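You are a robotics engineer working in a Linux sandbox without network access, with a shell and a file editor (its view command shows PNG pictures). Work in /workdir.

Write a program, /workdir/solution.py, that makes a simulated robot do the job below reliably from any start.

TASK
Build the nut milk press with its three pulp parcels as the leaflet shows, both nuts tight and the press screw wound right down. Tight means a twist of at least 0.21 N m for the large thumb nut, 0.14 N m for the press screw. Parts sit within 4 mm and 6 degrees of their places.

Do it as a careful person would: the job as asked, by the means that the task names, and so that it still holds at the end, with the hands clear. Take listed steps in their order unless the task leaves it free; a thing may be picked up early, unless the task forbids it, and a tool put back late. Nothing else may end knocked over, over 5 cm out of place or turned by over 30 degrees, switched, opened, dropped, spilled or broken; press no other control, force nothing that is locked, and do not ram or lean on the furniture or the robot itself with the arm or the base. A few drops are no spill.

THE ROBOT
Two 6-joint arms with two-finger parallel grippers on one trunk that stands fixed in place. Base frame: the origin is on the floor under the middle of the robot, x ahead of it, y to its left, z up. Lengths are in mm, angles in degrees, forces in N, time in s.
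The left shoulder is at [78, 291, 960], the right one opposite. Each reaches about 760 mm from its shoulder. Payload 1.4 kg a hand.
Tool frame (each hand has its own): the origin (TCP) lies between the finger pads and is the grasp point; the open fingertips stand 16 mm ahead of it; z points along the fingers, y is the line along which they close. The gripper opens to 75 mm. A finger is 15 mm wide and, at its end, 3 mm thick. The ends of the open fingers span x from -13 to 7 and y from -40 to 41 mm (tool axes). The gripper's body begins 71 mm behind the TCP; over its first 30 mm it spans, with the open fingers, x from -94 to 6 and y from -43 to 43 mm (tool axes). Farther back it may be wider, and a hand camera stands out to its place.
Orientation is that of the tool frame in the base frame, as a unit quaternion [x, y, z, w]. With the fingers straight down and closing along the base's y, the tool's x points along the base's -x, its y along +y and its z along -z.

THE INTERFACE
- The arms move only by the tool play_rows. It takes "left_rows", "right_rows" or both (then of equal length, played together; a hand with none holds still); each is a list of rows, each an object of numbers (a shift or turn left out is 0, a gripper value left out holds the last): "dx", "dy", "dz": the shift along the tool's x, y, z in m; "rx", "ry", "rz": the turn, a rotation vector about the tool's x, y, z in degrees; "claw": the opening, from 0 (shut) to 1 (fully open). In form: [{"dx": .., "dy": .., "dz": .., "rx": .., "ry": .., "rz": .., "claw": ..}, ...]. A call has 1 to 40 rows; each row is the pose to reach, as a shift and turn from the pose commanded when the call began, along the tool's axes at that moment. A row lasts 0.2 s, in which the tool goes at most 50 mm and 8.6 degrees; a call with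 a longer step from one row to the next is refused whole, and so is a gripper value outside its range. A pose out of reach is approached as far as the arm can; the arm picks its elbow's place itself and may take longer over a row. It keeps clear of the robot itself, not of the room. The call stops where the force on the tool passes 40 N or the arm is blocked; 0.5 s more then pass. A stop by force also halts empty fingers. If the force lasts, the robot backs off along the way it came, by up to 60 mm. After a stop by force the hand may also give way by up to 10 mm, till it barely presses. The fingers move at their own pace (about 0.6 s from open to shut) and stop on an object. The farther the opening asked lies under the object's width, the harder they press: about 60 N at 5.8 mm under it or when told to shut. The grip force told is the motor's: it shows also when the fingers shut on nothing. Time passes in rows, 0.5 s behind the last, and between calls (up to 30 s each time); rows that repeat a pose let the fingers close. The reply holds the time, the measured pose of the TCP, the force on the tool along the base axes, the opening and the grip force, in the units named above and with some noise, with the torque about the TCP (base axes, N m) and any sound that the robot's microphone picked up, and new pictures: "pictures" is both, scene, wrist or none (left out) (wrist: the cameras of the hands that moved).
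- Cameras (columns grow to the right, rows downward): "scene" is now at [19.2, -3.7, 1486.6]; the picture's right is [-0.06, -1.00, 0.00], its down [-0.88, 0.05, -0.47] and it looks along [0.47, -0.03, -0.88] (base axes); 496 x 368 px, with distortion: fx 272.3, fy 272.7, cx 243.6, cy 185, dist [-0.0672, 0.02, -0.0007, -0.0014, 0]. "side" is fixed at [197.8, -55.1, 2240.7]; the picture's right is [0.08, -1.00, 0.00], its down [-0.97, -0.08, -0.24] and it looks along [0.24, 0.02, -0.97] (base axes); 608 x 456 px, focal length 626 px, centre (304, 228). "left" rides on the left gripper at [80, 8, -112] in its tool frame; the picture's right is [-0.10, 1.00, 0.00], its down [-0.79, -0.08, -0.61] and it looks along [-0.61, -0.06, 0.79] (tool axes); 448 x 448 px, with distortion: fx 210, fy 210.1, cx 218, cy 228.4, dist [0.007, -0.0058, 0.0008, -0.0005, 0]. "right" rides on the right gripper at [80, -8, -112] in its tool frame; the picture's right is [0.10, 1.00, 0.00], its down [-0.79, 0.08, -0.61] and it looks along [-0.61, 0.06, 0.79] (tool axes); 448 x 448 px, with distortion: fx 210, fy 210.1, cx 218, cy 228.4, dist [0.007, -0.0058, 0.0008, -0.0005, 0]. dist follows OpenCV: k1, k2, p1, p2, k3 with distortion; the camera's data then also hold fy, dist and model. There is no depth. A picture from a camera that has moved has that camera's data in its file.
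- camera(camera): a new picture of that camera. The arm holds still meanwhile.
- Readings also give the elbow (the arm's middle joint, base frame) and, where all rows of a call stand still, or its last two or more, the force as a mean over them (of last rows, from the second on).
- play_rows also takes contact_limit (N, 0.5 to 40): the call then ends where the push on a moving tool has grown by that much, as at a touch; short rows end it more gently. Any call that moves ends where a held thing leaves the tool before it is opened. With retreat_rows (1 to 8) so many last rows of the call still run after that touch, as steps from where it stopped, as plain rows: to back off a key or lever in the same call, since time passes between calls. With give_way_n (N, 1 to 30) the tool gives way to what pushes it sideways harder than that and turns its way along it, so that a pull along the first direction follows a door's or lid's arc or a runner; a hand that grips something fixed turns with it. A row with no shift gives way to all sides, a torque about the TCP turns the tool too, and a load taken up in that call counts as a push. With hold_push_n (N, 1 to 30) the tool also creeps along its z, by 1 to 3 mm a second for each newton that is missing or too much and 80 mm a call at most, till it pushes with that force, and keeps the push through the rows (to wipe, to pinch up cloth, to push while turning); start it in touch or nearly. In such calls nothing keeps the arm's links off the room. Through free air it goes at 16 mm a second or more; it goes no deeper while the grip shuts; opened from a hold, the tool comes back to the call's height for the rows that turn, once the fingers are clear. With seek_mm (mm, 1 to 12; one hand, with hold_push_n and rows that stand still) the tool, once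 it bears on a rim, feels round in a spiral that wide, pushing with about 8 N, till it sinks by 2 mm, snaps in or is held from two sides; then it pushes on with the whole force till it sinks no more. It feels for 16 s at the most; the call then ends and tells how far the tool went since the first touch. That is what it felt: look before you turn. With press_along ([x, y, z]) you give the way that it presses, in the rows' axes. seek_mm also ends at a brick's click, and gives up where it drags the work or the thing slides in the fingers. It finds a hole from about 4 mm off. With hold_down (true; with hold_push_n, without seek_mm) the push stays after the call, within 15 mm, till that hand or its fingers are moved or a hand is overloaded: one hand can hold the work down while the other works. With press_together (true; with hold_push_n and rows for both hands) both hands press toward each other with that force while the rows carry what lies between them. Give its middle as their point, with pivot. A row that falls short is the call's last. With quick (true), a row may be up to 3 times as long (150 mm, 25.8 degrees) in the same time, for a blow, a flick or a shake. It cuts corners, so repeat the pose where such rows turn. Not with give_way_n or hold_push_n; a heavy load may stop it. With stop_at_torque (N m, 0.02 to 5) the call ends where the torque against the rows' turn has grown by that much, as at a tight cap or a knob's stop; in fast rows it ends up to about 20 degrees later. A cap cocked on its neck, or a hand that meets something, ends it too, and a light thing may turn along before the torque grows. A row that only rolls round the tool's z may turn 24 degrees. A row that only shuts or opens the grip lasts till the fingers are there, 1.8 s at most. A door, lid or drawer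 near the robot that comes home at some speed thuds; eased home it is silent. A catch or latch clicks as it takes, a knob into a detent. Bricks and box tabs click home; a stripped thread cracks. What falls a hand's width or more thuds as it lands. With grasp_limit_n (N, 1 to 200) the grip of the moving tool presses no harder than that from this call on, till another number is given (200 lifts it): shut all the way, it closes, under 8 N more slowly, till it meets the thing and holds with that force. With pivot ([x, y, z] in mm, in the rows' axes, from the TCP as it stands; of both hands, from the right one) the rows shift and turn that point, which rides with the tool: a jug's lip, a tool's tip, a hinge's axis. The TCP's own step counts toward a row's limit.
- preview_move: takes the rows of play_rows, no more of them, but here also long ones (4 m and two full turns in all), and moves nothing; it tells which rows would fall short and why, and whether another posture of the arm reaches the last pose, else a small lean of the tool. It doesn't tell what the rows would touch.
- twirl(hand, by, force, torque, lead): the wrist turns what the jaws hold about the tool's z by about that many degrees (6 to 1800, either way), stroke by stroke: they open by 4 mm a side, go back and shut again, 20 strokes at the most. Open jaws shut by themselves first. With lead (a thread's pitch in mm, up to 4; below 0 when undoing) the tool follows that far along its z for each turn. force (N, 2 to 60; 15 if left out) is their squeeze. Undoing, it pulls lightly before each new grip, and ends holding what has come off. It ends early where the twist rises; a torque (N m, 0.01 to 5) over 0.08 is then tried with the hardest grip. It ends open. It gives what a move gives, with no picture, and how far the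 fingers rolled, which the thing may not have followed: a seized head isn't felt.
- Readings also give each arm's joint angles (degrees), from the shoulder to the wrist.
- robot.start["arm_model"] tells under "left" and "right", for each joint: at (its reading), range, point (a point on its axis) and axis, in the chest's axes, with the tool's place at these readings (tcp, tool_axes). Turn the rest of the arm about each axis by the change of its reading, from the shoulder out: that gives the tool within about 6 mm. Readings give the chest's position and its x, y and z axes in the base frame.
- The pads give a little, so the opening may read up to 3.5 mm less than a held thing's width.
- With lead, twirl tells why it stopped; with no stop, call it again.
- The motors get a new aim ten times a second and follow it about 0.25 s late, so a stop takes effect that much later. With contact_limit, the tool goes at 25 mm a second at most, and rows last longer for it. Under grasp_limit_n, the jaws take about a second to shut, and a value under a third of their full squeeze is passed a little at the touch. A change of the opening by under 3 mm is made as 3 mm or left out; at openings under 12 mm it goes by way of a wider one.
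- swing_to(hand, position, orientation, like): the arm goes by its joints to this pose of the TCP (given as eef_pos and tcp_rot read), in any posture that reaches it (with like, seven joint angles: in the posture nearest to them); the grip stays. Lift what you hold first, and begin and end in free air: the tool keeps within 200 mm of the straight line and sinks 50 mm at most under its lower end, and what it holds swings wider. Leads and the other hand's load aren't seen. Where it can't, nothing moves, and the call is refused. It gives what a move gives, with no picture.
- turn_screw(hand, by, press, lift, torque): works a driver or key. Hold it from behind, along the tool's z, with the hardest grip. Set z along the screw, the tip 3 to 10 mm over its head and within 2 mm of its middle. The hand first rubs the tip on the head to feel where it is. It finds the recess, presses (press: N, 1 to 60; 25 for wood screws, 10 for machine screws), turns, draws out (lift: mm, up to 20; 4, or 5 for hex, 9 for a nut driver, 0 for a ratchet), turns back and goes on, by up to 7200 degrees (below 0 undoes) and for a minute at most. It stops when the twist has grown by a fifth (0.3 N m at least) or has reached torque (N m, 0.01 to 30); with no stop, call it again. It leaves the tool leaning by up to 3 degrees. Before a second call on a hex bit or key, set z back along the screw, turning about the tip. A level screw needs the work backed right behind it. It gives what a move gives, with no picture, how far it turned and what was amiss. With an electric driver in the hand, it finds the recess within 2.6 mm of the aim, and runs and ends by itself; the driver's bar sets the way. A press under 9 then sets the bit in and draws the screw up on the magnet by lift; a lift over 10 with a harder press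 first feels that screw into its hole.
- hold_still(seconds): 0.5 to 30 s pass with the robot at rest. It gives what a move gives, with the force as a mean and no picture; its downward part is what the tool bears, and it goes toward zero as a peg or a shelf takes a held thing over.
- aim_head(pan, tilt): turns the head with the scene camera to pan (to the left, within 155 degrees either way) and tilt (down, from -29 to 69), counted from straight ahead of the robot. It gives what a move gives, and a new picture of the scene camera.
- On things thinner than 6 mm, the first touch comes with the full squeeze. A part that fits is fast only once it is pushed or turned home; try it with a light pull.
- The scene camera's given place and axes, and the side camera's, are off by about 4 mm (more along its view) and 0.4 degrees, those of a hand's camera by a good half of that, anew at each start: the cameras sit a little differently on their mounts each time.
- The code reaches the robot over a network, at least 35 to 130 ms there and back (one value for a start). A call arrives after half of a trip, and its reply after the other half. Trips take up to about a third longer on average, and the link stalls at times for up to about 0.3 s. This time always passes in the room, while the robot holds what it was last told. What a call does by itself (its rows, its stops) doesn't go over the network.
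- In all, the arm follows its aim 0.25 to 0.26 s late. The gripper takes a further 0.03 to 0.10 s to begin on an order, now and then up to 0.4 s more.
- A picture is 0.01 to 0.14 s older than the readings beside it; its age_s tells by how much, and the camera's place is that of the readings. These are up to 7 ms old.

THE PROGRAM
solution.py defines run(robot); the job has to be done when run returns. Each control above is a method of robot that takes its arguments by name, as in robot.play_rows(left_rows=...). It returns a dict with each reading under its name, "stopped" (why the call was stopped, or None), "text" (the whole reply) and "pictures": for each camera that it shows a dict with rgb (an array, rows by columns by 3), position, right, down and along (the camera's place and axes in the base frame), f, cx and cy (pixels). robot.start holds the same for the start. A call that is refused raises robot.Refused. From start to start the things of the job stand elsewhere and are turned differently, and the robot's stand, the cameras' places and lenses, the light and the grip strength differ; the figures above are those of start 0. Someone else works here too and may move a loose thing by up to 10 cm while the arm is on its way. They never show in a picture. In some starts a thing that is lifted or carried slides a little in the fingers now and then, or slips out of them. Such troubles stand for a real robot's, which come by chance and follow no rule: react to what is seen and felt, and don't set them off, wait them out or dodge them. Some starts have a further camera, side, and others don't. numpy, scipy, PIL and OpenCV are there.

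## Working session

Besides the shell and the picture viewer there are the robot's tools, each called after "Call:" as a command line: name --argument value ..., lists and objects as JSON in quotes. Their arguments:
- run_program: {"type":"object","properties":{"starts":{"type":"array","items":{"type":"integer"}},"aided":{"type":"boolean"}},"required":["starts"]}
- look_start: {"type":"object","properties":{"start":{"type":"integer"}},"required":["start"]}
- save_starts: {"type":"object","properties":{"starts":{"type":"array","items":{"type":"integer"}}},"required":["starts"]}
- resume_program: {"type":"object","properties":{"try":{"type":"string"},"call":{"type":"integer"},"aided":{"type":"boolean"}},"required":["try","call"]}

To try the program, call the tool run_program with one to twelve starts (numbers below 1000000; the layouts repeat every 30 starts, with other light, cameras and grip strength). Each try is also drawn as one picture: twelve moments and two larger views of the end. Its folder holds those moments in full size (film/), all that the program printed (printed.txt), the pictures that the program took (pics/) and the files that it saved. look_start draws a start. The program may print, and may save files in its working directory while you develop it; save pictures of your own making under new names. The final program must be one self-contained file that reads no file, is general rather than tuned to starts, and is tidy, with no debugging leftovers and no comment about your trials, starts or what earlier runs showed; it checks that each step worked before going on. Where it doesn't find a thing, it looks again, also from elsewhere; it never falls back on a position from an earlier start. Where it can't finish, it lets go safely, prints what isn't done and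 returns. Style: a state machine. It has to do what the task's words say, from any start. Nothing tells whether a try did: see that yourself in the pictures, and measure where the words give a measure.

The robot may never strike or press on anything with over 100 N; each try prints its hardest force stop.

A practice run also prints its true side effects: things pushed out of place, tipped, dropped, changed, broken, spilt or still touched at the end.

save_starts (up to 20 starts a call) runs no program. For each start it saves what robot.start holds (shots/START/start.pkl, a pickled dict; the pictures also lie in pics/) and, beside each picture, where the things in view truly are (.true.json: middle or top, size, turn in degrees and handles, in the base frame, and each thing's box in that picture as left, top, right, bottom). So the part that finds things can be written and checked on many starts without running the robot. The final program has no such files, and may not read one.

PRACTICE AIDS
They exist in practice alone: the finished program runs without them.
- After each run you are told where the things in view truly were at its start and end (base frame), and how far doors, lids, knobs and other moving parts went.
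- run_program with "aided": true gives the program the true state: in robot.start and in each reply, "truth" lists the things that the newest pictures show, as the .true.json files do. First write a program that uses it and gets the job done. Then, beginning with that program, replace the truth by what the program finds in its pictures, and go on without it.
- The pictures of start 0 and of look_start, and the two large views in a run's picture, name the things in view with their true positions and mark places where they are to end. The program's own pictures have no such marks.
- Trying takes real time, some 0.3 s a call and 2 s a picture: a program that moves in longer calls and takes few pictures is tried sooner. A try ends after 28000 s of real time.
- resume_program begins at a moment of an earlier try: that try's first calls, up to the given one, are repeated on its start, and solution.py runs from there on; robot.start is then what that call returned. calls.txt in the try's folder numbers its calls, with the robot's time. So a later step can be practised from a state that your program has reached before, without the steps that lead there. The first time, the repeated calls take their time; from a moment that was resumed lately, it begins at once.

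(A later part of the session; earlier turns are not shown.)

Call:
run_program --starts '[138,139,140,141,142,143,144,145,146,147,148,149]' --aided true

```text
start 138: the program ran to its end; ended at 2783 s after 1828 calls; force stops 0; side effects: none; picture: runs/029_start138/film.png
truly, at the start (base frame, mm): press base middle [565.0, 147.0, 846.0], turned -86.0 degrees; catch cup middle [366.0, 103.0, 758.0], turned 86.0 degrees; brass sieve middle [473.0, -307.0, 752.0], turned 40.0 degrees; drip pan middle [613.0, -64.0, 748.0], turned -89.0 degrees; short drain rack middle [592.0, -242.0, 745.0], turned 119.0 degrees; pulp parcel middle [421.0, -30.0, 748.0], turned 1.0 degrees; long press rack middle [415.0, 463.0, 744.0], turned -95.0 degrees; pulp parcel middle [426.0, -112.0, 748.0], turned 5.0 degrees; long press rack middle [540.0, 460.0, 744.0], turned -71.0 degrees; pulp parcel middle [425.0, -220.0, 748.0], turned 0.0 degrees; pressing board middle [763.0, 492.0, 748.0], turned -96.0 degrees; red thrust block middle [265.0, 168.0, 748.0], turned -175.0 degrees; green cross bar middle [307.0, 451.0, 747.0], turned -81.0 degrees; steel collar middle [288.0, -213.0, 744.0], turned 31.0 degrees; steel collar middle [274.0, 43.0, 744.0], turned 179.0 degrees; large thumb nut middle [314.0, -122.0, 747.0], turned -91.0 degrees
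truly, at the end (base frame, mm): press base middle [355.0, 465.0, 846.0], turned -55.0 degrees; catch cup middle [303.0, 430.0, 772.0], turned 151.0 degrees; brass sieve middle [303.0, 429.0, 790.0], turned 166.0 degrees; drip pan middle [362.0, 470.0, 816.0], turned -55.0 degrees; short drain rack middle [376.0, 480.0, 817.0], turned -55.0 degrees; pulp parcel middle [379.0, 480.0, 830.0], turned 123.0 degrees; long press rack middle [378.0, 481.0, 866.0], turned 125.0 degrees; pulp parcel middle [378.0, 483.0, 854.0], turned 125.0 degrees; long press rack middle [378.0, 482.0, 842.0], turned 125.0 degrees; pulp parcel middle [378.0, 482.0, 878.0], turned 124.0 degrees; pressing board middle [378.0, 482.0, 894.0], turned 125.0 degrees; red thrust block middle [377.0, 481.0, 906.0], turned -110.0 degrees; green cross bar middle [377.0, 480.0, 925.0], turned 125.0 degrees; steel collar middle [433.0, 401.0, 936.0], turned 110.0 degrees; steel collar middle [322.0, 560.0, 936.0], turned -71.0 degrees; large thumb nut middle [323.0, 560.0, 947.0], turned -26.0 degrees
<229> Step 1 done: cup
<300> Step 2 done: sieve
<368> Trouble: the pan does not sit
<377> Step 3 done: pan
<440> Step 4 done: short rack
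<481> Step 5 done: parcel
<527> Step 6 done: rack
<588> Step 7 done: parcel
<631> Step 8 done: rack
<692> Step 9 done: parcel
<756> Trouble: the base is not where it was
<823> Step 10 done: board
<859> Step 11 done: block
<930> Step 12 done: bar
<974> Step 13 done: collar
<1050> Step 14 done: collar
<1231> Step 15 done: nut
<1668> Step 16 done: nut
<1825> Step 17 done: screw
<1828> The press is built.
END 17

start 139: the program ran to its end; ended at 2766 s after 1716 calls; force stops 4, the hardest at 40 N; side effects: none; picture: runs/029_start139/film.png
truly, at the start (base frame, mm): press base middle [555.0, 152.0, 846.0], turned -94.0 degrees; catch cup middle [342.0, 253.0, 758.0], turned 101.0 degrees; brass sieve middle [337.0, -2.0, 752.0], turned 7.0 degrees; drip pan middle [608.0, -67.0, 748.0], turned -91.0 degrees; short drain rack middle [777.0, -214.0, 745.0], turned 85.0 degrees; pulp parcel middle [444.0, -25.0, 748.0], turned -6.0 degrees; long press rack middle [412.0, 419.0, 744.0], turned -86.0 degrees; pulp parcel middle [442.0, -119.0, 748.0], turned 0.0 degrees; long press rack middle [527.0, 415.0, 744.0], turned -83.0 degrees; pulp parcel middle [534.0, -193.0, 748.0], turned 7.0 degrees; pressing board middle [706.0, 466.0, 748.0], turned -23.0 degrees; red thrust block middle [350.0, -97.0, 748.0], turned -83.0 degrees; green cross bar middle [342.0, 431.0, 747.0], turned -91.0 degrees; steel collar middle [649.0, -293.0, 744.0], turned 39.0 degrees; steel collar middle [481.0, -299.0, 744.0], turned 146.0 degrees; large thumb nut middle [404.0, -239.0, 747.0], turned -133.0 degrees
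truly, at the end (base frame, mm): press base middle [351.0, 357.0, 846.0], turned -83.0 degrees; catch cup middle [289.0, 350.0, 772.0], turned 122.0 degrees; brass sieve middle [288.0, 350.0, 790.0], turned 55.0 degrees; drip pan middle [360.0, 358.0, 816.0], turned -83.0 degrees; short drain rack middle [379.0, 361.0, 817.0], turned 97.0 degrees; pulp parcel middle [381.0, 360.0, 830.0], turned -84.0 degrees; long press rack middle [379.0, 360.0, 866.0], turned -83.0 degrees; pulp parcel middle [379.0, 360.0, 854.0], turned -84.0 degrees; long press rack middle [379.0, 360.0, 842.0], turned -83.0 degrees; pulp parcel middle [379.0, 358.0, 878.0], turned 96.0 degrees; pressing board middle [378.0, 361.0, 894.0], turned 97.0 degrees; red thrust block middle [378.0, 361.0, 906.0], turned -121.0 degrees; green cross bar middle [378.0, 361.0, 925.0], turned -83.0 degrees; steel collar middle [390.0, 265.0, 936.0], turned 180.0 degrees; steel collar middle [367.0, 456.0, 936.0], turned -142.0 degrees; large thumb nut middle [390.0, 264.0, 947.0], turned 3.0 degrees
<252> Step 1 done: cup
<286> Step 2 done: sieve
<330> Trouble: the left arm was stopped: stopped in row 5 (left hand): the held thing left the tool; the commanded pose is now the measured one
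<382> Step 3 done: pan
<391> Trouble: the right arm was stopped: stopped in row 8 (right hand): the force on the tool passed its limit at 40 N (the readings are from after the stop); the commanded pose is now the measured one
<417> Trouble: the right arm was stopped: stopped in row 9 (right hand): the force on the tool passed its limit at 40 N (the readings are from after the stop); the commanded pose is now the measured one
<443> Trouble: the right arm was stopped: stopped in row 9 (right hand): the force on the tool passed its limit at 40 N (the readings are from after the stop); the commanded pose is now the measured one
<457> Trouble: the right arm was stopped: stopped in row 9 (right hand): the force on the tool passed its limit at 40 N (the readings are from after the stop); the commanded pose is now the measured one
<546> Step 4 done: short rack
<610> Step 5 done: parcel
<664> Step 6 done: rack
<726> Step 7 done: parcel
<775> Step 8 done: rack
<792> Trouble: the right arm was stopped: stopped in row 7 (right hand): the held thing left the tool; the commanded pose is now the measured one
<841> Step 9 done: parcel
<919> Step 10 done: board
<954> Step 11 done: block
<968> Trouble: the left arm was stopped: stopped in row 7 (left hand): the held thing left the tool; the commanded pose is now the measured one
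<1025> Step 12 done: bar
<1091> Step 13 done: collar
<1153> Step 14 done: collar
<1372> Step 15 done: nut
<1581> Step 16 done: nut
<1714> Step 17 done: screw
<1716> The press is built.
END 17

start 140: the program ran to its end; ended at 2427 s after 1585 calls; force stops 0; side effects: none; picture: runs/029_start140/film.png
truly, at the start (base frame, mm): press base middle [523.0, 93.0, 846.0], turned -88.0 degrees; catch cup middle [205.0, 295.0, 758.0], turned 30.0 degrees; brass sieve middle [267.0, -102.0, 752.0], turned 178.0 degrees; drip pan middle [552.0, -124.0, 748.0], turned 6.0 degrees; short drain rack middle [709.0, -280.0, 745.0], turned -116.0 degrees; pulp parcel middle [392.0, -79.0, 748.0], turned -5.0 degrees; long press rack middle [383.0, 347.0, 744.0], turned -92.0 degrees; pulp parcel middle [405.0, -199.0, 748.0], turned -15.0 degrees; long press rack middle [474.0, 370.0, 744.0], turned -93.0 degrees; pulp parcel middle [433.0, -359.0, 748.0], turned 17.0 degrees; pressing board middle [639.0, 434.0, 748.0], turned 3.0 degrees; red thrust block middle [386.0, 142.0, 748.0], turned -87.0 degrees; green cross bar middle [296.0, 433.0, 747.0], turned -92.0 degrees; steel collar middle [455.0, -269.0, 744.0], turned 72.0 degrees; steel collar middle [249.0, -180.0, 744.0], turned -175.0 degrees; large thumb nut middle [391.0, -283.0, 747.0], turned -69.0 degrees
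truly, at the end (base frame, mm): press base middle [351.0, 319.0, 846.0], turned -84.0 degrees; catch cup middle [288.0, 312.0, 772.0], turned 36.0 degrees; brass sieve middle [287.0, 312.0, 790.0], turned -116.0 degrees; drip pan middle [359.0, 319.0, 816.0], turned -83.0 degrees; short drain rack middle [377.0, 321.0, 817.0], turned -83.0 degrees; pulp parcel middle [381.0, 322.0, 830.0], turned 97.0 degrees; long press rack middle [377.0, 322.0, 866.0], turned -84.0 degrees; pulp parcel middle [378.0, 321.0, 854.0], turned 96.0 degrees; long press rack middle [379.0, 322.0, 842.0], turned 96.0 degrees; pulp parcel middle [378.0, 322.0, 878.0], turned 96.0 degrees; pressing board middle [377.0, 322.0, 894.0], turned -84.0 degrees; red thrust block middle [376.0, 321.0, 906.0], turned -50.0 degrees; green cross bar middle [377.0, 322.0, 925.0], turned 96.0 degrees; steel collar middle [388.0, 226.0, 936.0], turned -150.0 degrees; steel collar middle [367.0, 417.0, 936.0], turned -109.0 degrees; large thumb nut middle [389.0, 225.0, 947.0], turned 86.0 degrees
<265> Step 1 done: cup
<302> Step 2 done: sieve
<367> Step 3 done: pan
<447> Step 4 done: short rack
<458> Trouble: the left arm was stopped: stopped in row 6 (left hand): the held thing left the tool; the commanded pose is now the measured one
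<507> Step 5 done: parcel
<556> Step 6 done: rack
<614> Step 7 done: parcel
<662> Step 8 done: rack
<724> Step 9 done: parcel
<799> Step 10 done: board
<831> Step 11 done: block
<873> Step 12 done: bar
<876> Trouble: the left arm does not reach along a line
<894> Trouble: the left arm does not reach along a line
<953> Step 13 done: collar
<1016> Step 14 done: collar
<1238> Step 15 done: nut
<1450> Step 16 done: nut
<1583> Step 17 done: screw
<1585> The press is built.
END 17

start 141: the program ran to its end; ended at 2703 s after 1784 calls; force stops 1, the hardest at 40 N; side effects: none; picture: runs/029_start141/film.png
truly, at the start (base frame, mm): press base middle [586.0, 115.0, 846.0], turned 177.0 degrees; catch cup middle [416.0, 66.0, 758.0], turned -88.0 degrees; brass sieve middle [360.0, -23.0, 752.0], turned -104.0 degrees; drip pan middle [647.0, -120.0, 748.0], turned -82.0 degrees; short drain rack middle [679.0, -307.0, 745.0], turned 133.0 degrees; pulp parcel middle [488.0, -38.0, 748.0], turned -6.0 degrees; long press rack middle [460.0, 382.0, 744.0], turned -90.0 degrees; pulp parcel middle [488.0, -137.0, 748.0], turned -4.0 degrees; long press rack middle [548.0, 388.0, 744.0], turned -88.0 degrees; pulp parcel middle [489.0, -325.0, 748.0], turned -142.0 degrees; pressing board middle [691.0, 364.0, 748.0], turned -108.0 degrees; red thrust block middle [330.0, 58.0, 748.0], turned 161.0 degrees; green cross bar middle [375.0, 383.0, 747.0], turned -81.0 degrees; steel collar middle [424.0, 212.0, 744.0], turned -150.0 degrees; steel collar middle [396.0, -231.0, 744.0], turned -28.0 degrees; large thumb nut middle [367.0, -166.0, 747.0], turned -103.0 degrees
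truly, at the end (base frame, mm): press base middle [424.0, 334.0, 846.0], turned 106.0 degrees; catch cup middle [482.0, 351.0, 772.0], turned 67.0 degrees; brass sieve middle [481.0, 351.0, 790.0], turned -43.0 degrees; drip pan middle [414.0, 331.0, 816.0], turned 106.0 degrees; short drain rack middle [396.0, 326.0, 817.0], turned 105.0 degrees; pulp parcel middle [397.0, 325.0, 830.0], turned 105.0 degrees; long press rack middle [397.0, 327.0, 866.0], turned 106.0 degrees; pulp parcel middle [398.0, 326.0, 854.0], turned -75.0 degrees; long press rack middle [397.0, 327.0, 842.0], turned -74.0 degrees; pulp parcel middle [397.0, 326.0, 878.0], turned 106.0 degrees; pressing board middle [397.0, 326.0, 894.0], turned 106.0 degrees; red thrust block middle [396.0, 326.0, 906.0], turned -154.0 degrees; green cross bar middle [396.0, 327.0, 925.0], turned 106.0 degrees; steel collar middle [423.0, 233.0, 936.0], turned -116.0 degrees; steel collar middle [370.0, 420.0, 936.0], turned 63.0 degrees; large thumb nut middle [423.0, 233.0, 947.0], turned 14.0 degrees
<190> Trouble: the left arm was stopped: stopped in row 8 (left hand): the force on the tool passed its limit at 40 N (the readings are from after the stop); the commanded pose is now the measured one
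<210> Trouble: the left arm was stopped: stopped in row 9 (left hand): the held thing left the tool; the commanded pose is now the measured one
<266> Trouble: the cup has been moved
<386> Step 1 done: cup
<422> Step 2 done: sieve
<556> Step 3 done: pan
<621> Step 4 done: short rack
<656> Step 5 done: parcel
<702> Step 6 done: rack
<761> Trouble: the parcel does not sit
<801> Step 7 done: parcel
<874> Step 8 done: rack
<935> Step 9 done: parcel
<1011> Step 10 done: board
<1042> Step 11 done: block
<1108> Step 12 done: bar
<1145> Step 13 done: collar
<1214> Step 14 done: collar
<1435> Step 15 done: nut
<1651> Step 16 done: nut
<1782> Step 17 done: screw
<1784> The press is built.
END 17

start 142: the program ran to its end; ended at 2765 s after 1754 calls; force stops 0; side effects: none; picture: runs/029_start142/film.png
truly, at the start (base frame, mm): press base middle [624.0, 75.0, 846.0], turned 0.0 degrees; catch cup middle [435.0, 32.0, 758.0], turned 23.0 degrees; brass sieve middle [351.0, -25.0, 752.0], turned -88.0 degrees; drip pan middle [676.0, -112.0, 748.0], turned -93.0 degrees; short drain rack middle [717.0, -299.0, 745.0], turned -96.0 degrees; pulp parcel middle [465.0, -80.0, 748.0], turned 10.0 degrees; long press rack middle [486.0, 359.0, 744.0], turned -88.0 degrees; pulp parcel middle [501.0, -164.0, 748.0], turned 7.0 degrees; long press rack middle [564.0, 365.0, 744.0], turned -91.0 degrees; pulp parcel middle [487.0, -256.0, 748.0], turned -12.0 degrees; pressing board middle [676.0, 369.0, 748.0], turned 78.0 degrees; red thrust block middle [342.0, -136.0, 748.0], turned -74.0 degrees; green cross bar middle [404.0, 366.0, 747.0], turned 90.0 degrees; steel collar middle [347.0, -313.0, 744.0], turned 74.0 degrees; steel collar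 middle [362.0, -240.0, 744.0], turned -117.0 degrees; large thumb nut middle [379.0, -190.0, 747.0], turned -96.0 degrees
truly, at the end (base frame, mm): press base middle [367.0, 345.0, 846.0], turned -81.0 degrees; catch cup middle [305.0, 335.0, 772.0], turned 33.0 degrees; brass sieve middle [304.0, 334.0, 790.0], turned -35.0 degrees; drip pan middle [375.0, 347.0, 816.0], turned -80.0 degrees; short drain rack middle [395.0, 350.0, 817.0], turned -80.0 degrees; pulp parcel middle [397.0, 350.0, 830.0], turned -81.0 degrees; long press rack middle [395.0, 349.0, 866.0], turned 99.0 degrees; pulp parcel middle [395.0, 351.0, 854.0], turned 100.0 degrees; long press rack middle [395.0, 350.0, 842.0], turned -81.0 degrees; pulp parcel middle [395.0, 349.0, 878.0], turned 100.0 degrees; pressing board middle [393.0, 348.0, 894.0], turned -81.0 degrees; red thrust block middle [392.0, 348.0, 906.0], turned -5.0 degrees; green cross bar middle [393.0, 349.0, 925.0], turned -81.0 degrees; steel collar middle [410.0, 254.0, 936.0], turned 91.0 degrees; steel collar middle [378.0, 445.0, 936.0], turned 28.0 degrees; large thumb nut middle [378.0, 445.0, 947.0], turned 64.0 degrees
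<254> Trouble: the left arm was stopped: out of reach
<344> Step 1 done: cup
<383> Step 2 done: sieve
<454> Step 3 done: pan
<539> Step 4 done: short rack
<603> Step 5 done: parcel
<657> Step 6 done: rack
<719> Step 7 done: parcel
<765> Step 8 done: rack
<827> Step 9 done: parcel
<903> Step 10 done: board
<938> Step 11 done: block
<984> Step 12 done: bar
<1050> Step 13 done: collar
<1117> Step 14 done: collar
<1127> Trouble: the right arm was stopped: stopped in row 6 (right hand): the held thing left the tool; the commanded pose is now the measured one
<1349> Step 15 done: nut
<1387> Trouble: the left arm was stopped: stopped in row 6 (left hand): the held thing left the tool; the commanded pose is now the measured one
<1587> Step 16 done: nut
<1715> Trouble: the left arm was stopped: out of reach
<1751> Step 17 done: screw
<1754> The press is built.
END 17

start 143: the program ran to its end; ended at 2547 s after 1651 calls; force stops 0; side effects: press nut0 on the floor; picture: runs/029_start143/film.png
truly, at the start (base frame, mm): press base middle [573.0, 112.0, 846.0], turned -92.0 degrees; catch cup middle [374.0, 74.0, 758.0], turned -147.0 degrees; brass sieve middle [331.0, -208.0, 752.0], turned -78.0 degrees; drip pan middle [643.0, -124.0, 748.0], turned -98.0 degrees; short drain rack middle [641.0, -305.0, 745.0], turned -178.0 degrees; pulp parcel middle [461.0, -81.0, 748.0], turned -4.0 degrees; long press rack middle [477.0, 379.0, 744.0], turned -84.0 degrees; pulp parcel middle [498.0, -154.0, 748.0], turned 2.0 degrees; long press rack middle [601.0, 391.0, 744.0], turned -90.0 degrees; pulp parcel middle [491.0, -250.0, 748.0], turned 2.0 degrees; pressing board middle [756.0, 405.0, 748.0], turned 51.0 degrees; red thrust block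 middle [400.0, -4.0, 748.0], turned 143.0 degrees; green cross bar middle [363.0, 337.0, 747.0], turned 112.0 degrees; steel collar middle [398.0, -213.0, 744.0], turned -178.0 degrees; steel collar middle [333.0, -274.0, 744.0], turned 93.0 degrees; large thumb nut middle [367.0, -136.0, 747.0], turned -143.0 degrees
truly, at the end (base frame, mm): press base middle [396.0, 314.0, 846.0], turned -100.0 degrees; catch cup middle [334.0, 325.0, 772.0], turned -124.0 degrees; brass sieve middle [333.0, 325.0, 790.0], turned -56.0 degrees; drip pan middle [404.0, 312.0, 816.0], turned -100.0 degrees; short drain rack middle [421.0, 308.0, 817.0], turned -100.0 degrees; pulp parcel middle [425.0, 308.0, 830.0], turned -100.0 degrees; long press rack middle [423.0, 309.0, 866.0], turned -100.0 degrees; pulp parcel middle [424.0, 310.0, 854.0], turned -100.0 degrees; long press rack middle [424.0, 309.0, 842.0], turned -100.0 degrees; pulp parcel middle [423.0, 309.0, 878.0], turned -100.0 degrees; pressing board middle [422.0, 309.0, 894.0], turned 80.0 degrees; red thrust block middle [422.0, 309.0, 906.0], turned -135.0 degrees; green cross bar middle [423.0, 308.0, 925.0], turned -100.0 degrees; steel collar middle [440.0, 405.0, 936.0], turned -94.0 degrees; steel collar middle [406.0, 214.0, 936.0], turned 175.0 degrees; large thumb nut middle [54.0, 414.0, 7.0], turned 125.0 degrees
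<227> Step 1 done: cup
<290> Step 2 done: sieve
<358> Trouble: the pan does not sit
<367> Step 3 done: pan
<430> Step 4 done: short rack
<495> Step 5 done: parcel
<568> Step 6 done: rack
<612> Trouble: the left arm was stopped: stopped in row 8 (left hand): the held thing left the tool; the commanded pose is now the measured one
<623> Trouble: the left arm does not reach along a line
<704> Step 7 done: parcel
<763> Step 8 done: rack
<827> Step 9 done: parcel
<912> Step 10 done: board
<948> Step 11 done: block
<997> Step 12 done: bar
<1088> Step 13 done: collar
<1153> Step 14 done: collar
<1189> Trouble: the nut is not seen on the press
<1284> Trouble: the nut is not seen on the press
<1528> Step 15 done: nut
<1557> Trouble: the left arm does not reach along a line
<1570> Trouble: no way for the left arm
<1619> Trouble: no way for the left arm
<1625> Trouble: no way for the left arm
<1631> Trouble: no way for the left arm
<1637> Trouble: no way for the left arm
<1643> Trouble: no way for the left arm
<1649> Trouble: no way for the left arm
<1651> Not done: nut, screw
END 15

start 144: the program ran to its end; ended at 2795 s after 1820 calls; force stops 1, the hardest at 40 N; side effects: none; picture: runs/029_start144/film.png
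truly, at the start (base frame, mm): press base middle [600.0, 100.0, 846.0], turned -85.0 degrees; catch cup middle [425.0, 2.0, 758.0], turned 177.0 degrees; brass sieve middle [354.0, -251.0, 752.0], turned 178.0 degrees; drip pan middle [638.0, -122.0, 748.0], turned -90.0 degrees; short drain rack middle [707.0, -283.0, 745.0], turned -119.0 degrees; pulp parcel middle [501.0, -77.0, 748.0], turned 2.0 degrees; long press rack middle [482.0, 405.0, 744.0], turned -89.0 degrees; pulp parcel middle [502.0, -149.0, 748.0], turned -2.0 degrees; long press rack middle [564.0, 389.0, 744.0], turned 92.0 degrees; pulp parcel middle [584.0, -304.0, 748.0], turned -51.0 degrees; pressing board middle [648.0, 396.0, 748.0], turned -90.0 degrees; red thrust block middle [311.0, 189.0, 748.0], turned -2.0 degrees; green cross bar middle [371.0, 351.0, 747.0], turned 100.0 degrees; steel collar middle [340.0, -44.0, 744.0], turned -43.0 degrees; steel collar middle [402.0, -182.0, 744.0], turned -115.0 degrees; large thumb nut middle [522.0, -213.0, 747.0], turned -100.0 degrees
truly, at the end (base frame, mm): press base middle [357.0, 354.0, 846.0], turned -89.0 degrees; catch cup middle [295.0, 353.0, 772.0], turned 147.0 degrees; brass sieve middle [294.0, 353.0, 790.0], turned -16.0 degrees; drip pan middle [366.0, 354.0, 816.0], turned -89.0 degrees; short drain rack middle [384.0, 354.0, 817.0], turned -89.0 degrees; pulp parcel middle [386.0, 354.0, 830.0], turned 90.0 degrees; long press rack middle [385.0, 355.0, 866.0], turned -89.0 degrees; pulp parcel middle [385.0, 355.0, 854.0], turned 91.0 degrees; long press rack middle [385.0, 356.0, 842.0], turned -89.0 degrees; pulp parcel middle [385.0, 355.0, 878.0], turned 91.0 degrees; pressing board middle [384.0, 355.0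, 894.0], turned -89.0 degrees; red thrust block middle [384.0, 354.0, 906.0], turned 29.0 degrees; green cross bar middle [385.0, 354.0, 925.0], turned -89.0 degrees; steel collar middle [383.0, 451.0, 936.0], turned 48.0 degrees; steel collar middle [386.0, 258.0, 936.0], turned -39.0 degrees; large thumb nut middle [386.0, 258.0, 947.0], turned 104.0 degrees
<202> Trouble: the left arm was stopped: out of reach
<215> Trouble: the left arm was stopped: stopped in row 12 (left hand): the force on the tool passed its limit at 40 N (the readings are from after the stop); the commanded pose is now the measured one
<223> Trouble: the base is not where it was
<346> Trouble: the cup does not go in
<398> Step 1 done: cup
<428> Trouble: the sieve has been moved
<484> Step 2 done: sieve
<548> Step 3 done: pan
<637> Step 4 done: short rack
<702> Step 5 done: parcel
<753> Step 6 done: rack
<817> Step 7 done: parcel
<868> Step 8 done: rack
<928> Step 9 done: parcel
<984> Step 10 done: board
<1015> Step 11 done: block
<1091> Step 12 done: bar
<1130> Step 13 done: collar
<1196> Step 14 done: collar
<1412> Trouble: the nut does not sit
<1447> Step 15 done: nut
<1663> Step 16 done: nut
<1818> Step 17 done: screw
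<1820> The press is built.
END 17

start 145: the program ran to its end; ended at 2409 s after 1530 calls; force stops 0; side effects: none; picture: runs/029_start145/film.png
truly, at the start (base frame, mm): press base middle [564.0, 200.0, 846.0], turned -90.0 degrees; catch cup middle [416.0, 155.0, 758.0], turned -89.0 degrees; brass sieve middle [716.0, 147.0, 752.0], turned -90.0 degrees; drip pan middle [663.0, -38.0, 748.0], turned -100.0 degrees; short drain rack middle [740.0, -221.0, 745.0], turned -131.0 degrees; pulp parcel middle [397.0, 69.0, 748.0], turned -2.0 degrees; long press rack middle [479.0, 496.0, 744.0], turned -88.0 degrees; pulp parcel middle [490.0, -34.0, 748.0], turned -21.0 degrees; long press rack middle [573.0, 486.0, 744.0], turned -93.0 degrees; pulp parcel middle [503.0, -167.0, 748.0], turned -18.0 degrees; pressing board middle [679.0, 466.0, 748.0], turned -91.0 degrees; red thrust block middle [340.0, 378.0, 748.0], turned 177.0 degrees; green cross bar middle [408.0, 499.0, 747.0], turned -91.0 degrees; steel collar middle [387.0, 304.0, 744.0], turned -55.0 degrees; steel collar middle [350.0, 126.0, 744.0], turned -19.0 degrees; large thumb nut middle [383.0, -8.0, 747.0], turned -109.0 degrees
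truly, at the end (base frame, mm): press base middle [350.0, 396.0, 846.0], turned -78.0 degrees; catch cup middle [289.0, 382.0, 772.0], turned -63.0 degrees; brass sieve middle [288.0, 382.0, 790.0], turned -63.0 degrees; drip pan middle [359.0, 397.0, 816.0], turned -78.0 degrees; short drain rack middle [375.0, 401.0, 817.0], turned -78.0 degrees; pulp parcel middle [379.0, 400.0, 830.0], turned 102.0 degrees; long press rack middle [377.0, 401.0, 866.0], turned -78.0 degrees; pulp parcel middle [378.0, 400.0, 854.0], turned 102.0 degrees; long press rack middle [378.0, 403.0, 842.0], turned -78.0 degrees; pulp parcel middle [377.0, 401.0, 878.0], turned 102.0 degrees; pressing board middle [377.0, 401.0, 894.0], turned 102.0 degrees; red thrust block middle [376.0, 401.0, 906.0], turned -7.0 degrees; green cross bar middle [377.0, 401.0, 925.0], turned -78.0 degrees; steel collar middle [357.0, 496.0, 936.0], turned -13.0 degrees; large thumb nut middle [357.0, 497.0, 947.0], turned 29.0 degrees; large thumb nut middle [397.0, 307.0, 947.0], turned 98.0 degrees
<288> Step 1 done: cup
<354> Step 2 done: sieve
<416> Step 3 done: pan
<494> Step 4 done: short rack
<528> Step 5 done: parcel
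<574> Step 6 done: rack
<606> Step 7 done: parcel
<676> Step 8 done: rack
<735> Step 9 done: parcel
<815> Step 10 done: board
<847> Step 11 done: block
<883> Step 12 done: bar
<928> Step 13 done: collar
<966> Step 14 done: collar
<1161> Step 15 done: nut
<1366> Step 16 done: nut
<1528> Step 17 done: screw
<1530> The press is built.
END 17

start 146: the program ran to its end; ended at 2624 s after 1764 calls; force stops 0; side effects: none; picture: runs/029_start146/film.png
truly, at the start (base frame, mm): press base middle [555.0, 211.0, 846.0], turned -92.0 degrees; catch cup middle [354.0, 319.0, 758.0], turned 89.0 degrees; brass sieve middle [328.0, -101.0, 752.0], turned 151.0 degrees; drip pan middle [646.0, -24.0, 748.0], turned -87.0 degrees; short drain rack middle [712.0, -202.0, 745.0], turned 42.0 degrees; pulp parcel middle [366.0, 99.0, 748.0], turned 33.0 degrees; long press rack middle [469.0, 506.0, 744.0], turned -96.0 degrees; pulp parcel middle [425.0, -17.0, 748.0], turned 3.0 degrees; long press rack middle [621.0, 582.0, 744.0], turned -87.0 degrees; pulp parcel middle [505.0, -188.0, 748.0], turned 113.0 degrees; pressing board middle [732.0, 460.0, 748.0], turned -84.0 degrees; red thrust block middle [316.0, 499.0, 748.0], turned -96.0 degrees; green cross bar middle [383.0, 487.0, 747.0], turned -94.0 degrees; steel collar middle [474.0, -95.0, 744.0], turned 81.0 degrees; steel collar middle [329.0, 200.0, 744.0], turned -71.0 degrees; large thumb nut middle [412.0, -84.0, 747.0], turned -110.0 degrees
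truly, at the end (base frame, mm): press base middle [367.0, 407.0, 846.0], turned -72.0 degrees; catch cup middle [307.0, 387.0, 772.0], turned -132.0 degrees; brass sieve middle [306.0, 387.0, 790.0], turned -129.0 degrees; drip pan middle [375.0, 409.0, 816.0], turned -71.0 degrees; short drain rack middle [391.0, 415.0, 817.0], turned 108.0 degrees; pulp parcel middle [393.0, 414.0, 854.0], turned 108.0 degrees; long press rack middle [394.0, 416.0, 842.0], turned -72.0 degrees; pulp parcel middle [397.0, 412.0, 830.0], turned 108.0 degrees; long press rack middle [392.0, 415.0, 866.0], turned -72.0 degrees; pulp parcel middle [392.0, 416.0, 878.0], turned -71.0 degrees; pressing board middle [392.0, 415.0, 894.0], turned 108.0 degrees; red thrust block middle [391.0, 416.0, 906.0], turned -121.0 degrees; green cross bar middle [393.0, 416.0, 925.0], turned -72.0 degrees; steel collar middle [424.0, 323.0, 936.0], turned 126.0 degrees; steel collar middle [362.0, 507.0, 936.0], turned 8.0 degrees; large thumb nut middle [362.0, 508.0, 947.0], turned -66.0 degrees
<291> Step 1 done: cup
<335> Step 2 done: sieve
<400> Step 3 done: pan
<459> Step 4 done: short rack
<495> Step 5 done: parcel
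<556> Step 6 done: rack
<589> Step 7 done: parcel
<677> Step 8 done: rack
<742> Step 9 done: parcel
<776> Trouble: the left arm was stopped: stopped in row 6 (left hand): the held thing left the tool; the commanded pose is now the measured one
<926> Step 10 done: board
<962> Step 11 done: block
<1022> Step 12 done: bar
<1057> Step 13 done: collar
<1094> Step 14 done: collar
<1295> Step 15 done: nut
<1509> Trouble: the left arm was stopped: out of reach
<1546> Step 16 done: nut
<1762> Step 17 done: screw
<1764> The press is built.
END 17

start 147: the program ran to its end; ended at 1104 s after 734 calls; force stops 0; side effects: none; picture: runs/029_start147/film.png
truly, at the start (base frame, mm): press base middle [554.0, 151.0, 846.0], turned 92.0 degrees; catch cup middle [613.0, -37.0, 758.0], turned -167.0 degrees; brass sieve middle [390.0, 90.0, 752.0], turned 122.0 degrees; drip pan middle [737.0, -80.0, 748.0], turned -93.0 degrees; short drain rack middle [723.0, -253.0, 745.0], turned 90.0 degrees; pulp parcel middle [488.0, -31.0, 748.0], turned -7.0 degrees; long press rack middle [487.0, 477.0, 744.0], turned -89.0 degrees; pulp parcel middle [470.0, -130.0, 748.0], turned 1.0 degrees; long press rack middle [579.0, 424.0, 744.0], turned -89.0 degrees; pulp parcel middle [491.0, -200.0, 748.0], turned 2.0 degrees; pressing board middle [665.0, 465.0, 748.0], turned 95.0 degrees; red thrust block middle [309.0, 428.0, 748.0], turned -76.0 degrees; green cross bar middle [406.0, 360.0, 747.0], turned -93.0 degrees; steel collar middle [537.0, -326.0, 744.0], turned 28.0 degrees; steel collar middle [332.0, -32.0, 744.0], turned -33.0 degrees; large thumb nut middle [394.0, -55.0, 747.0], turned -104.0 degrees
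truly, at the end (base frame, mm): press base middle [554.0, 151.0, 846.0], turned 92.0 degrees; catch cup middle [613.0, -37.0, 758.0], turned -167.0 degrees; brass sieve middle [390.0, 90.0, 752.0], turned 122.0 degrees; drip pan middle [737.0, -80.0, 748.0], turned -93.0 degrees; short drain rack middle [723.0, -253.0, 745.0], turned 90.0 degrees; pulp parcel middle [488.0, -31.0, 748.0], turned -7.0 degrees; long press rack middle [487.0, 477.0, 744.0], turned -89.0 degrees; pulp parcel middle [470.0, -130.0, 748.0], turned 1.0 degrees; long press rack middle [579.0, 424.0, 744.0], turned -89.0 degrees; pulp parcel middle [491.0, -200.0, 748.0], turned 2.0 degrees; pressing board middle [665.0, 465.0, 748.0], turned 95.0 degrees; red thrust block middle [309.0, 428.0, 748.0], turned -76.0 degrees; green cross bar middle [406.0, 360.0, 747.0], turned -93.0 degrees; steel collar middle [537.0, -326.0, 744.0], turned 28.0 degrees; steel collar middle [332.0, -32.0, 744.0], turned -33.0 degrees; large thumb nut middle [394.0, -55.0, 747.0], turned -104.0 degrees
<128> Trouble: the cup is nowhere to be seen
<214> Trouble: the cup is nowhere to be seen
<300> Trouble: the cup is nowhere to be seen
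<386> Trouble: the cup is nowhere to be seen
<472> Trouble: the cup is nowhere to be seen
<558> Trouble: the cup is nowhere to be seen
<644> Trouble: the cup is nowhere to be seen
<730> Trouble: the cup is nowhere to be seen
<734> Not done: cup, sieve, pan, short rack, parcel, rack, parcel, rack, parcel, board, block, bar, collar, collar, nut, nut, screw
END 0

start 148: the program ran to its end; ended at 2617 s after 1654 calls; force stops 0; side effects: none; picture: runs/029_start148/film.png
truly, at the start (base frame, mm): press base middle [510.0, 36.0, 846.0], turned -91.0 degrees; catch cup middle [355.0, 24.0, 758.0], turned -91.0 degrees; brass sieve middle [363.0, -56.0, 752.0], turned -91.0 degrees; drip pan middle [603.0, -212.0, 748.0], turned 26.0 degrees; short drain rack middle [618.0, -387.0, 745.0], turned 134.0 degrees; pulp parcel middle [419.0, -132.0, 748.0], turned 1.0 degrees; long press rack middle [418.0, 331.0, 744.0], turned -94.0 degrees; pulp parcel middle [440.0, -232.0, 748.0], turned -1.0 degrees; long press rack middle [525.0, 333.0, 744.0], turned -76.0 degrees; pulp parcel middle [366.0, -334.0, 748.0], turned 22.0 degrees; pressing board middle [650.0, 347.0, 748.0], turned -93.0 degrees; red thrust block middle [282.0, -33.0, 748.0], turned 155.0 degrees; green cross bar middle [332.0, 369.0, 747.0], turned 80.0 degrees; steel collar middle [329.0, -176.0, 744.0], turned -59.0 degrees; steel collar middle [470.0, -355.0, 744.0], turned 169.0 degrees; large thumb nut middle [339.0, -252.0, 747.0], turned 131.0 degrees
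truly, at the end (base frame, mm): press base middle [398.0, 303.0, 846.0], turned -95.0 degrees; catch cup middle [335.0, 309.0, 772.0], turned -36.0 degrees; brass sieve middle [334.0, 309.0, 790.0], turned 24.0 degrees; drip pan middle [406.0, 302.0, 816.0], turned -95.0 degrees; short drain rack middle [423.0, 300.0, 817.0], turned -95.0 degrees; pulp parcel middle [426.0, 298.0, 830.0], turned 84.0 degrees; long press rack middle [426.0, 300.0, 866.0], turned -96.0 degrees; pulp parcel middle [426.0, 299.0, 854.0], turned 84.0 degrees; long press rack middle [426.0, 300.0, 842.0], turned 85.0 degrees; pulp parcel middle [425.0, 299.0, 878.0], turned -96.0 degrees; pressing board middle [425.0, 300.0, 894.0], turned -96.0 degrees; red thrust block middle [424.0, 301.0, 906.0], turned -150.0 degrees; green cross bar middle [425.0, 300.0, 925.0], turned 85.0 degrees; steel collar middle [434.0, 397.0, 936.0], turned 11.0 degrees; steel collar middle [415.0, 204.0, 936.0], turned -106.0 degrees; large thumb nut middle [434.0, 397.0, 947.0], turned -56.0 degrees
<211> Step 1 done: cup
<249> Step 2 done: sieve
<271> Trouble: the right arm does not reach along a line
<355> Step 3 done: pan
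<440> Step 4 done: short rack
<502> Step 5 done: parcel
<547> Step 6 done: rack
<615> Step 7 done: parcel
<666> Step 8 done: rack
<734> Step 9 done: parcel
<790> Step 10 done: board
<829> Step 11 done: block
<869> Step 12 done: bar
<909> Step 13 done: collar
<981> Step 14 done: collar
<1224> Step 15 done: nut
<1474> Step 16 done: nut
<1652> Step 17 done: screw
<1654> The press is built.
END 17

start 149: the program ran to its end; ended at 3860 s after 2497 calls; force stops 0; side effects: none; picture: runs/029_start149/film.png
truly, at the start (base frame, mm): press base middle [524.0, 150.0, 846.0], turned -88.0 degrees; catch cup middle [279.0, 368.0, 758.0], turned -9.0 degrees; brass sieve middle [286.0, 114.0, 752.0], turned -111.0 degrees; drip pan middle [590.0, -69.0, 748.0], turned -93.0 degrees; short drain rack middle [683.0, -229.0, 745.0], turned -30.0 degrees; pulp parcel middle [442.0, -28.0, 748.0], turned -1.0 degrees; long press rack middle [423.0, 413.0, 744.0], turned -87.0 degrees; pulp parcel middle [440.0, -109.0, 748.0], turned 8.0 degrees; long press rack middle [506.0, 414.0, 744.0], turned -91.0 degrees; pulp parcel middle [509.0, -228.0, 748.0], turned 3.0 degrees; pressing board middle [605.0, 428.0, 748.0], turned -93.0 degrees; red thrust block middle [286.0, 32.0, 748.0], turned 17.0 degrees; green cross bar middle [348.0, 425.0, 747.0], turned -90.0 degrees; steel collar middle [348.0, -158.0, 744.0], turned -37.0 degrees; steel collar middle [582.0, -307.0, 744.0], turned -23.0 degrees; large thumb nut middle [297.0, -28.0, 747.0], turned -110.0 degrees
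truly, at the end (base frame, mm): press base middle [331.0, 390.0, 846.0], turned -62.0 degrees; catch cup middle [276.0, 361.0, 772.0], turned 4.0 degrees; brass sieve middle [274.0, 361.0, 790.0], turned -53.0 degrees; drip pan middle [338.0, 394.0, 816.0], turned -62.0 degrees; short drain rack middle [355.0, 403.0, 817.0], turned 119.0 degrees; pulp parcel middle [357.0, 403.0, 830.0], turned -62.0 degrees; long press rack middle [356.0, 404.0, 866.0], turned 118.0 degrees; pulp parcel middle [357.0, 403.0, 854.0], turned 118.0 degrees; long press rack middle [356.0, 403.0, 842.0], turned 118.0 degrees; pulp parcel middle [356.0, 404.0, 878.0], turned -62.0 degrees; pressing board middle [355.0, 403.0, 894.0], turned -62.0 degrees; red thrust block middle [355.0, 403.0, 906.0], turned 76.0 degrees; green cross bar middle [354.0, 404.0, 925.0], turned 118.0 degrees; steel collar middle [309.0, 488.0, 936.0], turned 66.0 degrees; steel collar middle [401.0, 318.0, 936.0], turned -39.0 degrees; large thumb nut middle [309.0, 489.0, 947.0], turned 41.0 degrees
<299> Step 1 done: cup
<334> Step 2 done: sieve
<372> Trouble: the fingers do not get down beside the pan
<467> Trouble: the screw does not lie on the table
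<563> Trouble: the screw does not lie on the table
<700> Step 3 done: pan
<764> Step 4 done: short rack
<831> Step 5 done: parcel
<887> Step 6 done: rack
<949> Step 7 done: parcel
<998> Step 8 done: rack
<1060> Step 9 done: parcel
<1137> Step 10 done: board
<1170> Step 11 done: block
<1212> Step 12 done: bar
<1253> Step 13 done: collar
<1322> Step 14 done: collar
<1516> Step 15 done: nut
<1738> Step 16 done: nut
<1821> Trouble: the screw does not lie on the table
<1917> Trouble: the screw does not lie on the table
<2013> Trouble: the screw does not lie on the table
<2109> Trouble: the screw is nowhere to be seen
<2205> Trouble: the screw is nowhere to be seen
<2301> Trouble: the screw is nowhere to be seen
<2397> Trouble: the screw is nowhere to be seen
<2493> Trouble: the screw is nowhere to be seen
<2497> Not done: screw
END 16
```

```bash
cd /workdir; cat dev/tr.sh; grep -v "~" runs/029_start143/trace.txt | awk '/fetch step 14/{f=1} f' | cut -c1-200 | head -150
```

```text
# tr.sh RUN FROM TO : the trace between two points
awk -v a="[$2]" -v b="[$3]" '$1==a{p=1} $1==b{p=0} p' /workdir/runs/$1*/trace.txt | grep -v -E "${4:-^zzz}" | cut -c1-${5:-170}
[91] fetch step 14 call 1153 t 1657 real 2532
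   fetch nut best 2.74 plan 16.73
   take tilt 0 0 0 [ 367.9 -137.7] 60.02
   confirm nut 0.85 False 0.00
     trim [3.6 3.3 3.  0.6] 0.57
     trim [2.8 2.7 1.3] 1.28
   at grasp [-0.4  1.1 -0.5 -0.2 -0.4 -0.1]
   closed 29.00 26.60
     held 0.82 0.71 0.82 0.73 [-0.6 -0.2  1.4 -0.6 -1.9 -0. ]
   lifted 0.82 [ 1.6  0.   0.6  0.  -0.3  0. ] z 28.99
[92] fit step 14 call 1169 t 1678 real 2556
     held 0.85 0.75 0.85 0.75 [-0.2 -0.1  0.3  0.4  0.3 -0.1]
     held 0.85 0.74 0.83 0.73 [-0.5 -0.1  1.   0.2 -0.5 -0. ]
   hover 0.81 0.81 [ 2.2 -0.9  2.1  0.3 -0.2 -0.1]
     align 0.34
     held 0.85 0.75 0.83 0.73 [-0.5 -0.1  1.  -0.  -0.8  0. ]
   hover 0.83 0.83 [-0.3 -0.1  2.2  0.4  0.5 -0.1]
     align 0.30
   lowered [-0.4  0.6 -4.4  1.4  0.6 -0.1]
     held 0.79 0.67 0.82 0.70 [ 0.6  0.1 -1.   0.3  0.7  0. ]
   seen 0.81 [-0.4  0.2 -2.9  1.2  0.5 -0. ] proud -2.51
[93] wind step 14 call 1186 t 1698 real 2595
     turned -89.92 -89.92 False lag [ 0.  -1.9  1.1 -1.4  1.   0. ] [7.7, 3.2, 2.0] [-0.11, 0.02, 0.02] 56.00 0.00
   lies 0.44 0.29 [-1.8  0.  -1.1]
Trouble: the nut is not seen on the press
[94] recover step 14 call 1189 t 1700 real 2598
[95] search step 14 call 1194 t 1707 real 2606
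   missing ['nut']
[96] fetch step 14 call 1275 t 1822 real 2747
[97] wind step 14 call 1275 t 1822 real 2747
   lies 0.47 0.32 [-1.1 -0.4 -0.2]
Trouble: the nut is not seen on the press
[98] recover step 14 call 1284 t 1834 real 2761
[99] salvage step 14 call 1286 t 1837 real 2763
   sought nut call 1292 [439.1 405.  948.4] 0.09 [755.4 772.1 757. ] 27.08
   sought nut call 1301 [757.5 257.5 740. ] 0.12 [743.1 261.8 748.5] 37.24
[100] recover step 14 call 1301 t 1868 real 2802
[101] search step 14 call 1306 t 1881 real 2816
   missing []
[102] fetch step 14 call 1306 t 1881 real 2816
   fetch nut best 26.77 plan None
   shift nut right 20.65 tilt 0 0 0 [ 382.7 -297.6] -0.00 [340. -28.] 45.00
   confirm nut 0.86 False 0.00
     trim [0.8] 0.75
     trim [0.9] 0.87
   at grasp [ 0.4  0.5 -0.6 -0.3  0.2  0.2]
   closed 28.50 26.50
     held 0.85 0.76 0.85 0.76 [ 0.2  0.1 -0.4  0.9  0.5  0. ]
   lifted 0.85 [-0.5 -0.1 -0.2 -0.1  0.1  0. ] z 35.15
     held 0.86 0.79 0.86 0.79 [-0.2 -0.1  0.2 -1.6  0.2  0. ]
   put [ 0.2  0.2 -0.   0.2 -0.1 -0.2]
[103] fetch step 14 call 1329 t 1910 real 2861
   fetch nut best 26.77 plan 27.03
   take tilt 0 0 0 [340. -28.] -45.16
   confirm nut 0.84 False 0.00
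     trim [2.8 5.8 4.1 3.6] 3.14
     trim [2.8 3.  3.3 2.8] 2.72
   at grasp [ 1.  -0.1  2.5 -0.3  0.2  0.1]
   closed 28.80 25.90
     held 0.77 0.65 0.80 0.71 [-0.9  0.1  1.7  2.8 -1.5  0. ]
   lifted 0.79 [ 0.8 -0.3 -0.  -0.5 -0.3 -0. ] z 31.46
[104] fit step 14 call 1350 t 1942 real 2899
     held 0.80 0.66 0.82 0.70 [-1.3 -0.   2.3  0.8 -1.4  0.1]
     held 0.78 0.63 0.80 0.66 [-0.7 -0.1  1.2  0.8 -0.6 -0. ]
   hover 0.80 0.84 [ 2.3 -0.7 -0.7  0.6  0.2  0.3]
     align 0.13
     held 0.78 0.64 0.82 0.69 [-0.6 -0.1  1.   0.5 -0.7 -0. ]
   hover 0.78 0.83 [ 0.4  0.1 -0.5  0.6  0.8  0.3]
     align 0.10
   lowered [ 0.   0.2 -3.8  1.1  1.   0.3]
     held 0.79 0.65 0.83 0.70 [ 2.2  0.3 -3.8  0.5  3.2 -0.2]
   seen 0.79 [-0.8 -0.3 -2.5  0.8  1.4  0.4] proud -2.07
[105] wind step 14 call 1369 t 1964 real 2943
     turned -90.45 -90.21 False lag [ 0.   0.2 -0.9 -1.2  1.1  1.1] [-1.6, -1.2, -0.8] [-0.1, 0.07, 0.07] 55.80 0.10
   lies 0.82 0.67 [-0.6  0.2  6.3]
     trim [5.4 2.5 2.  1.7] 1.31
     turned -90.00 89.07 False lag [-0.5 -1.6  1.5 -1.2 -1.   1.7] [7.8, 1.7, 4.9] [-0.02, 0.01, 0.14] 28.80 13.90
[106] wind step 14 call 1383 t 1988 real 2989
     turned 89.06 -89.54 False lag [ 0.4 -2.   0.9 -1.2  1.1 -1.3] [7.0, 2.5, 2.4] [-0.08, 0.06, -0.07] 55.80 0.10
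   lies 0.81 0.68 [-0.2  0.5  6.2]
     trim [4.7 2.1 2.4 2.1] 2.59
     turned -89.86 89.22 False lag [-0.3 -1.3  1.4 -1.   1.2  1.7] [5.1, -0.1, 3.8] [-0.11, -0.13, 0.12] 28.80 14.50
[107] wind step 14 call 1397 t 2016 real 3040
     turned 89.52 -89.61 False lag [ 0.5 -2.   0.9 -1.1  0.2 -1.2] [8.8, 2.7, 1.9] [-0.06, 0.1, -0.06] 55.80 0.10
   lies 0.82 0.65 [-0.7  0.1  4.8]
     trim [2.3 1.3] 1.30
     turned -89.97 89.95 False lag [-0.4 -1.4  1.1 -0.8  1.2  0.9] [9.1, 1.4, 3.6] [-0.05, 0.13, 0.14] 28.80 13.40
[108] wind step 14 call 1408 t 2041 real 3089
     turned 89.85 -90.07 False lag [ 0.4 -1.9  0.9 -1.3 -1.  -0.9] [7.4, 2.4, 1.6] [0.05, 0.09, -0.09] 55.80 0.00
   lies 0.83 0.67 [-0.9  0.   3.9]
     trim [1.9 0.7] 0.73
     turned -90.14 89.15 False lag [-0.5 -1.8  1.2 -0.8  0.9  1.7] [6.9, 0.0, 3.2] [-0.03, -0.18, 0.1] 28.80 15.50
[109] wind step 14 call 1419 t 2065 real 3132
     turned 89.16 -89.89 False lag [ 0.4 -2.   1.  -1.4 -1.  -1.1] [8.8, 2.5, 1.7] [0.04, 0.12, -0.07] 55.80 0.00
   lies 0.83 0.70 [-0.8  0.1  3.8]
     trim [2.2 0.9] 0.94
     turned -89.92 89.62 False lag [-0.5 -1.5  0.9 -0.6  1.   1.1] [9.3, 1.1, 3.5] [-0.1, 0.31, 0.09] 28.80 13.60
[110] wind step 14 call 1430 t 2091 real 3182
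     turned 89.83 -90.06 False lag [ 0.4 -1.8  0.7 -1.3 -1.  -0.8] [5.4, 2.0, 1.8] [0.05, 0.07, -0.09] 55.80 0.10
   lies 0.83 0.69 [-0.7 -0.   3.2]
     trim [2.3 1.5] 1.47
     turned -90.08 89.63 False lag [-0.5 -1.6  0.8 -0.5  0.9  1.1] [7.8, 2.4, 2.9] [-0.13, -0.01, 0.12] 28.80 13.60
[111] wind step 14 call 1441 t 2116 real 3230
     turned 89.53 -90.02 False lag [ 0.4 -1.8  1.  -1.2 -1.  -0.9] [7.3, 3.2, 3.3] [0.03, 0.14, -0.07] 55.80 0.20
   lies 0.82 0.67 [-0.8 -0.1  2. ]
     trim [1.5 0.5] 0.48
     turned -90.01 89.27 False lag [-0.5 -1.6  0.9 -0.5  1.1  1.5] [6.2, 1.4, 3.0] [-0.14, -0.08, 0.12] 28.80 15.50
[112] wind step 14 call 1452 t 2140 real 3269
     turned 89.29 -89.69 False lag [ 0.4 -1.9  0.9 -1.2 -1.1 -1.2] [7.5, 2.9, 2.3] [0.06, 0.12, -0.08] 55.80 0.10
   lies 0.81 0.64 [-0.5  0.2  1.5]
     trim [1.5 0.8] 0.84
     turned -89.96 89.21 False lag [-0.5 -1.7  1.2 -0.8  1.   1.6] [7.2, 1.0, 3.7] [-0.02, -0.16, 0.11] 28.80 15.00
[113] wind step 14 call 1463 t 2165 real 3311
     turned 89.20 -89.72 False lag [ 0.4 -2.3  1.3 -1.4 -1.  -1.2] [7.6, 1.9, 2.8] [0.04, 0.11, -0.06] 55.80 0.10
   lies 0.81 0.64 [-0.8  0.1  0.3]
     trim [1.] 1.04
     turned -89.85 89.81 False lag [-0.5 -1.5  0.6 -0.3  1.   1. ] [9.0, 1.9, 3.2] [-0.15, 0.25, 0.12] 28.80 14.70
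[114] wind step 14 call 1473 t 2191 real 3370
     turned 89.78 -89.99 False lag [ 0.5 -2.   1.1 -1.3 -1.1 -0.9] [7.5, 2.1, 2.0] [0.07, 0.13, -0.04] 55.80 0.00
   lies 0.82 0.65 [-0.7  0.2 -0.2]
     trim [1.4] 1.41
     turned -89.97 89.94 False lag [-0.6 -1.6  0.7 -0.3  1.1  0.8] [9.0, 2.7, 2.7] [-0.13, 0.16, 0.1] 28.80 15.00
[115] wind step 14 call 1483 t 2215 real 3419
     turned 89.93 -90.08 False lag [ 0.3 -2.1  1.2 -1.4 -1.  -1. ] [6.9, 2.7, 1.5] [0.06, 0.13, -0.07] 55.80 0.00
   lies 0.83 0.69 [-0.8  0.  -1. ]
     trim [0.5] 0.49
     turned -90.18 89.49 False lag [-0.5 -1.6  0.8 -0.4  1.1  1.3] [8.7, 1.4, 3.0] [-0.03, -0.04, 0.11] 28.80 13.30
[116] wind step 14 call 1493 t 2238 real 3467
     turned 89.44 -89.95 False lag [ 0.4 -1.9  0.9 -1.3 -1.1 -1. ] [8.5, 2.0, 1.7] [0.08, 0.13, -0.08] 55.80 0.20
   lies 0.83 0.68 [-0.6  0.3 -1.3]
     trim [0.8] 0.80
     turned -90.02 88.90 False lag [-0.5 -1.8  1.  -0.4  1.   1.9] [6.9, 0.9, 1.2] [-0.1, -0.03, 0.2] 28.80 15.20
[117] wind step 14 call 1503 t 2264 real 3522
     turned 89.08 -90.02 False lag [ 0.3 -2.1  1.3 -1.5 -1.1 -1. ] [7.1, 3.4, 1.8] [0.05, 0.12, -0.06] 55.80 0.00
   lies 0.82 0.66 [-0.6  0.2 -1.8]
     trim [0.3] 0.27
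     turned -90.01 -77.26 True lag [0. 0. 0. 0. 0. 0.] [2.7, 1.5, 0.9] [0.02, -0.05, -0.1] 29.00 15.30
[118] tighten step 14 call 1513 t 2281 real 3547
     turned -77.47 -61.12 False lag [-0.3  1.9 -2.1  1.4  0.   2.1] [-8.5, -4.4, -3.7] [0.0, -0.11, 0.04] 55.80 0.10
   lies 0.82 0.67 [-0.3  0.9 -1.7]
     trim [1.3] 1.29
     turned -61.48 -57.30 False lag [-0.4  1.9 -2.   1.1  0.   4.3] [-5.6, -3.7, 0.0] [-0.04, 0.09, 0.4] 28.80 56.20
     turned -57.30 -52.21 False lag [-0.5  2.  -2.2  1.2  0.   5.1] [-7.8, -3.0, -0.1] [-0.01, 0.35, 0.48] 28.80 55.70
     turned -52.21 -46.82 False lag [-0.7  2.  -2.2  1.2  0.   5.6] [-7.5, -3.0, 0.2] [-0.01, 0.22, 0.58] 28.80 55.70
[119] check step 14 call 1526 t 2297 real 3583
   lies 0.82 0.67 [ 0.3  1.1 -0.6]
[120] advance step 14 call 1528 t 2298 real 3585
Step 15 done: nut
[121] fetch step 15 call 1528 t 2298 real 3585
   fetch nut best 2.82 plan None
```

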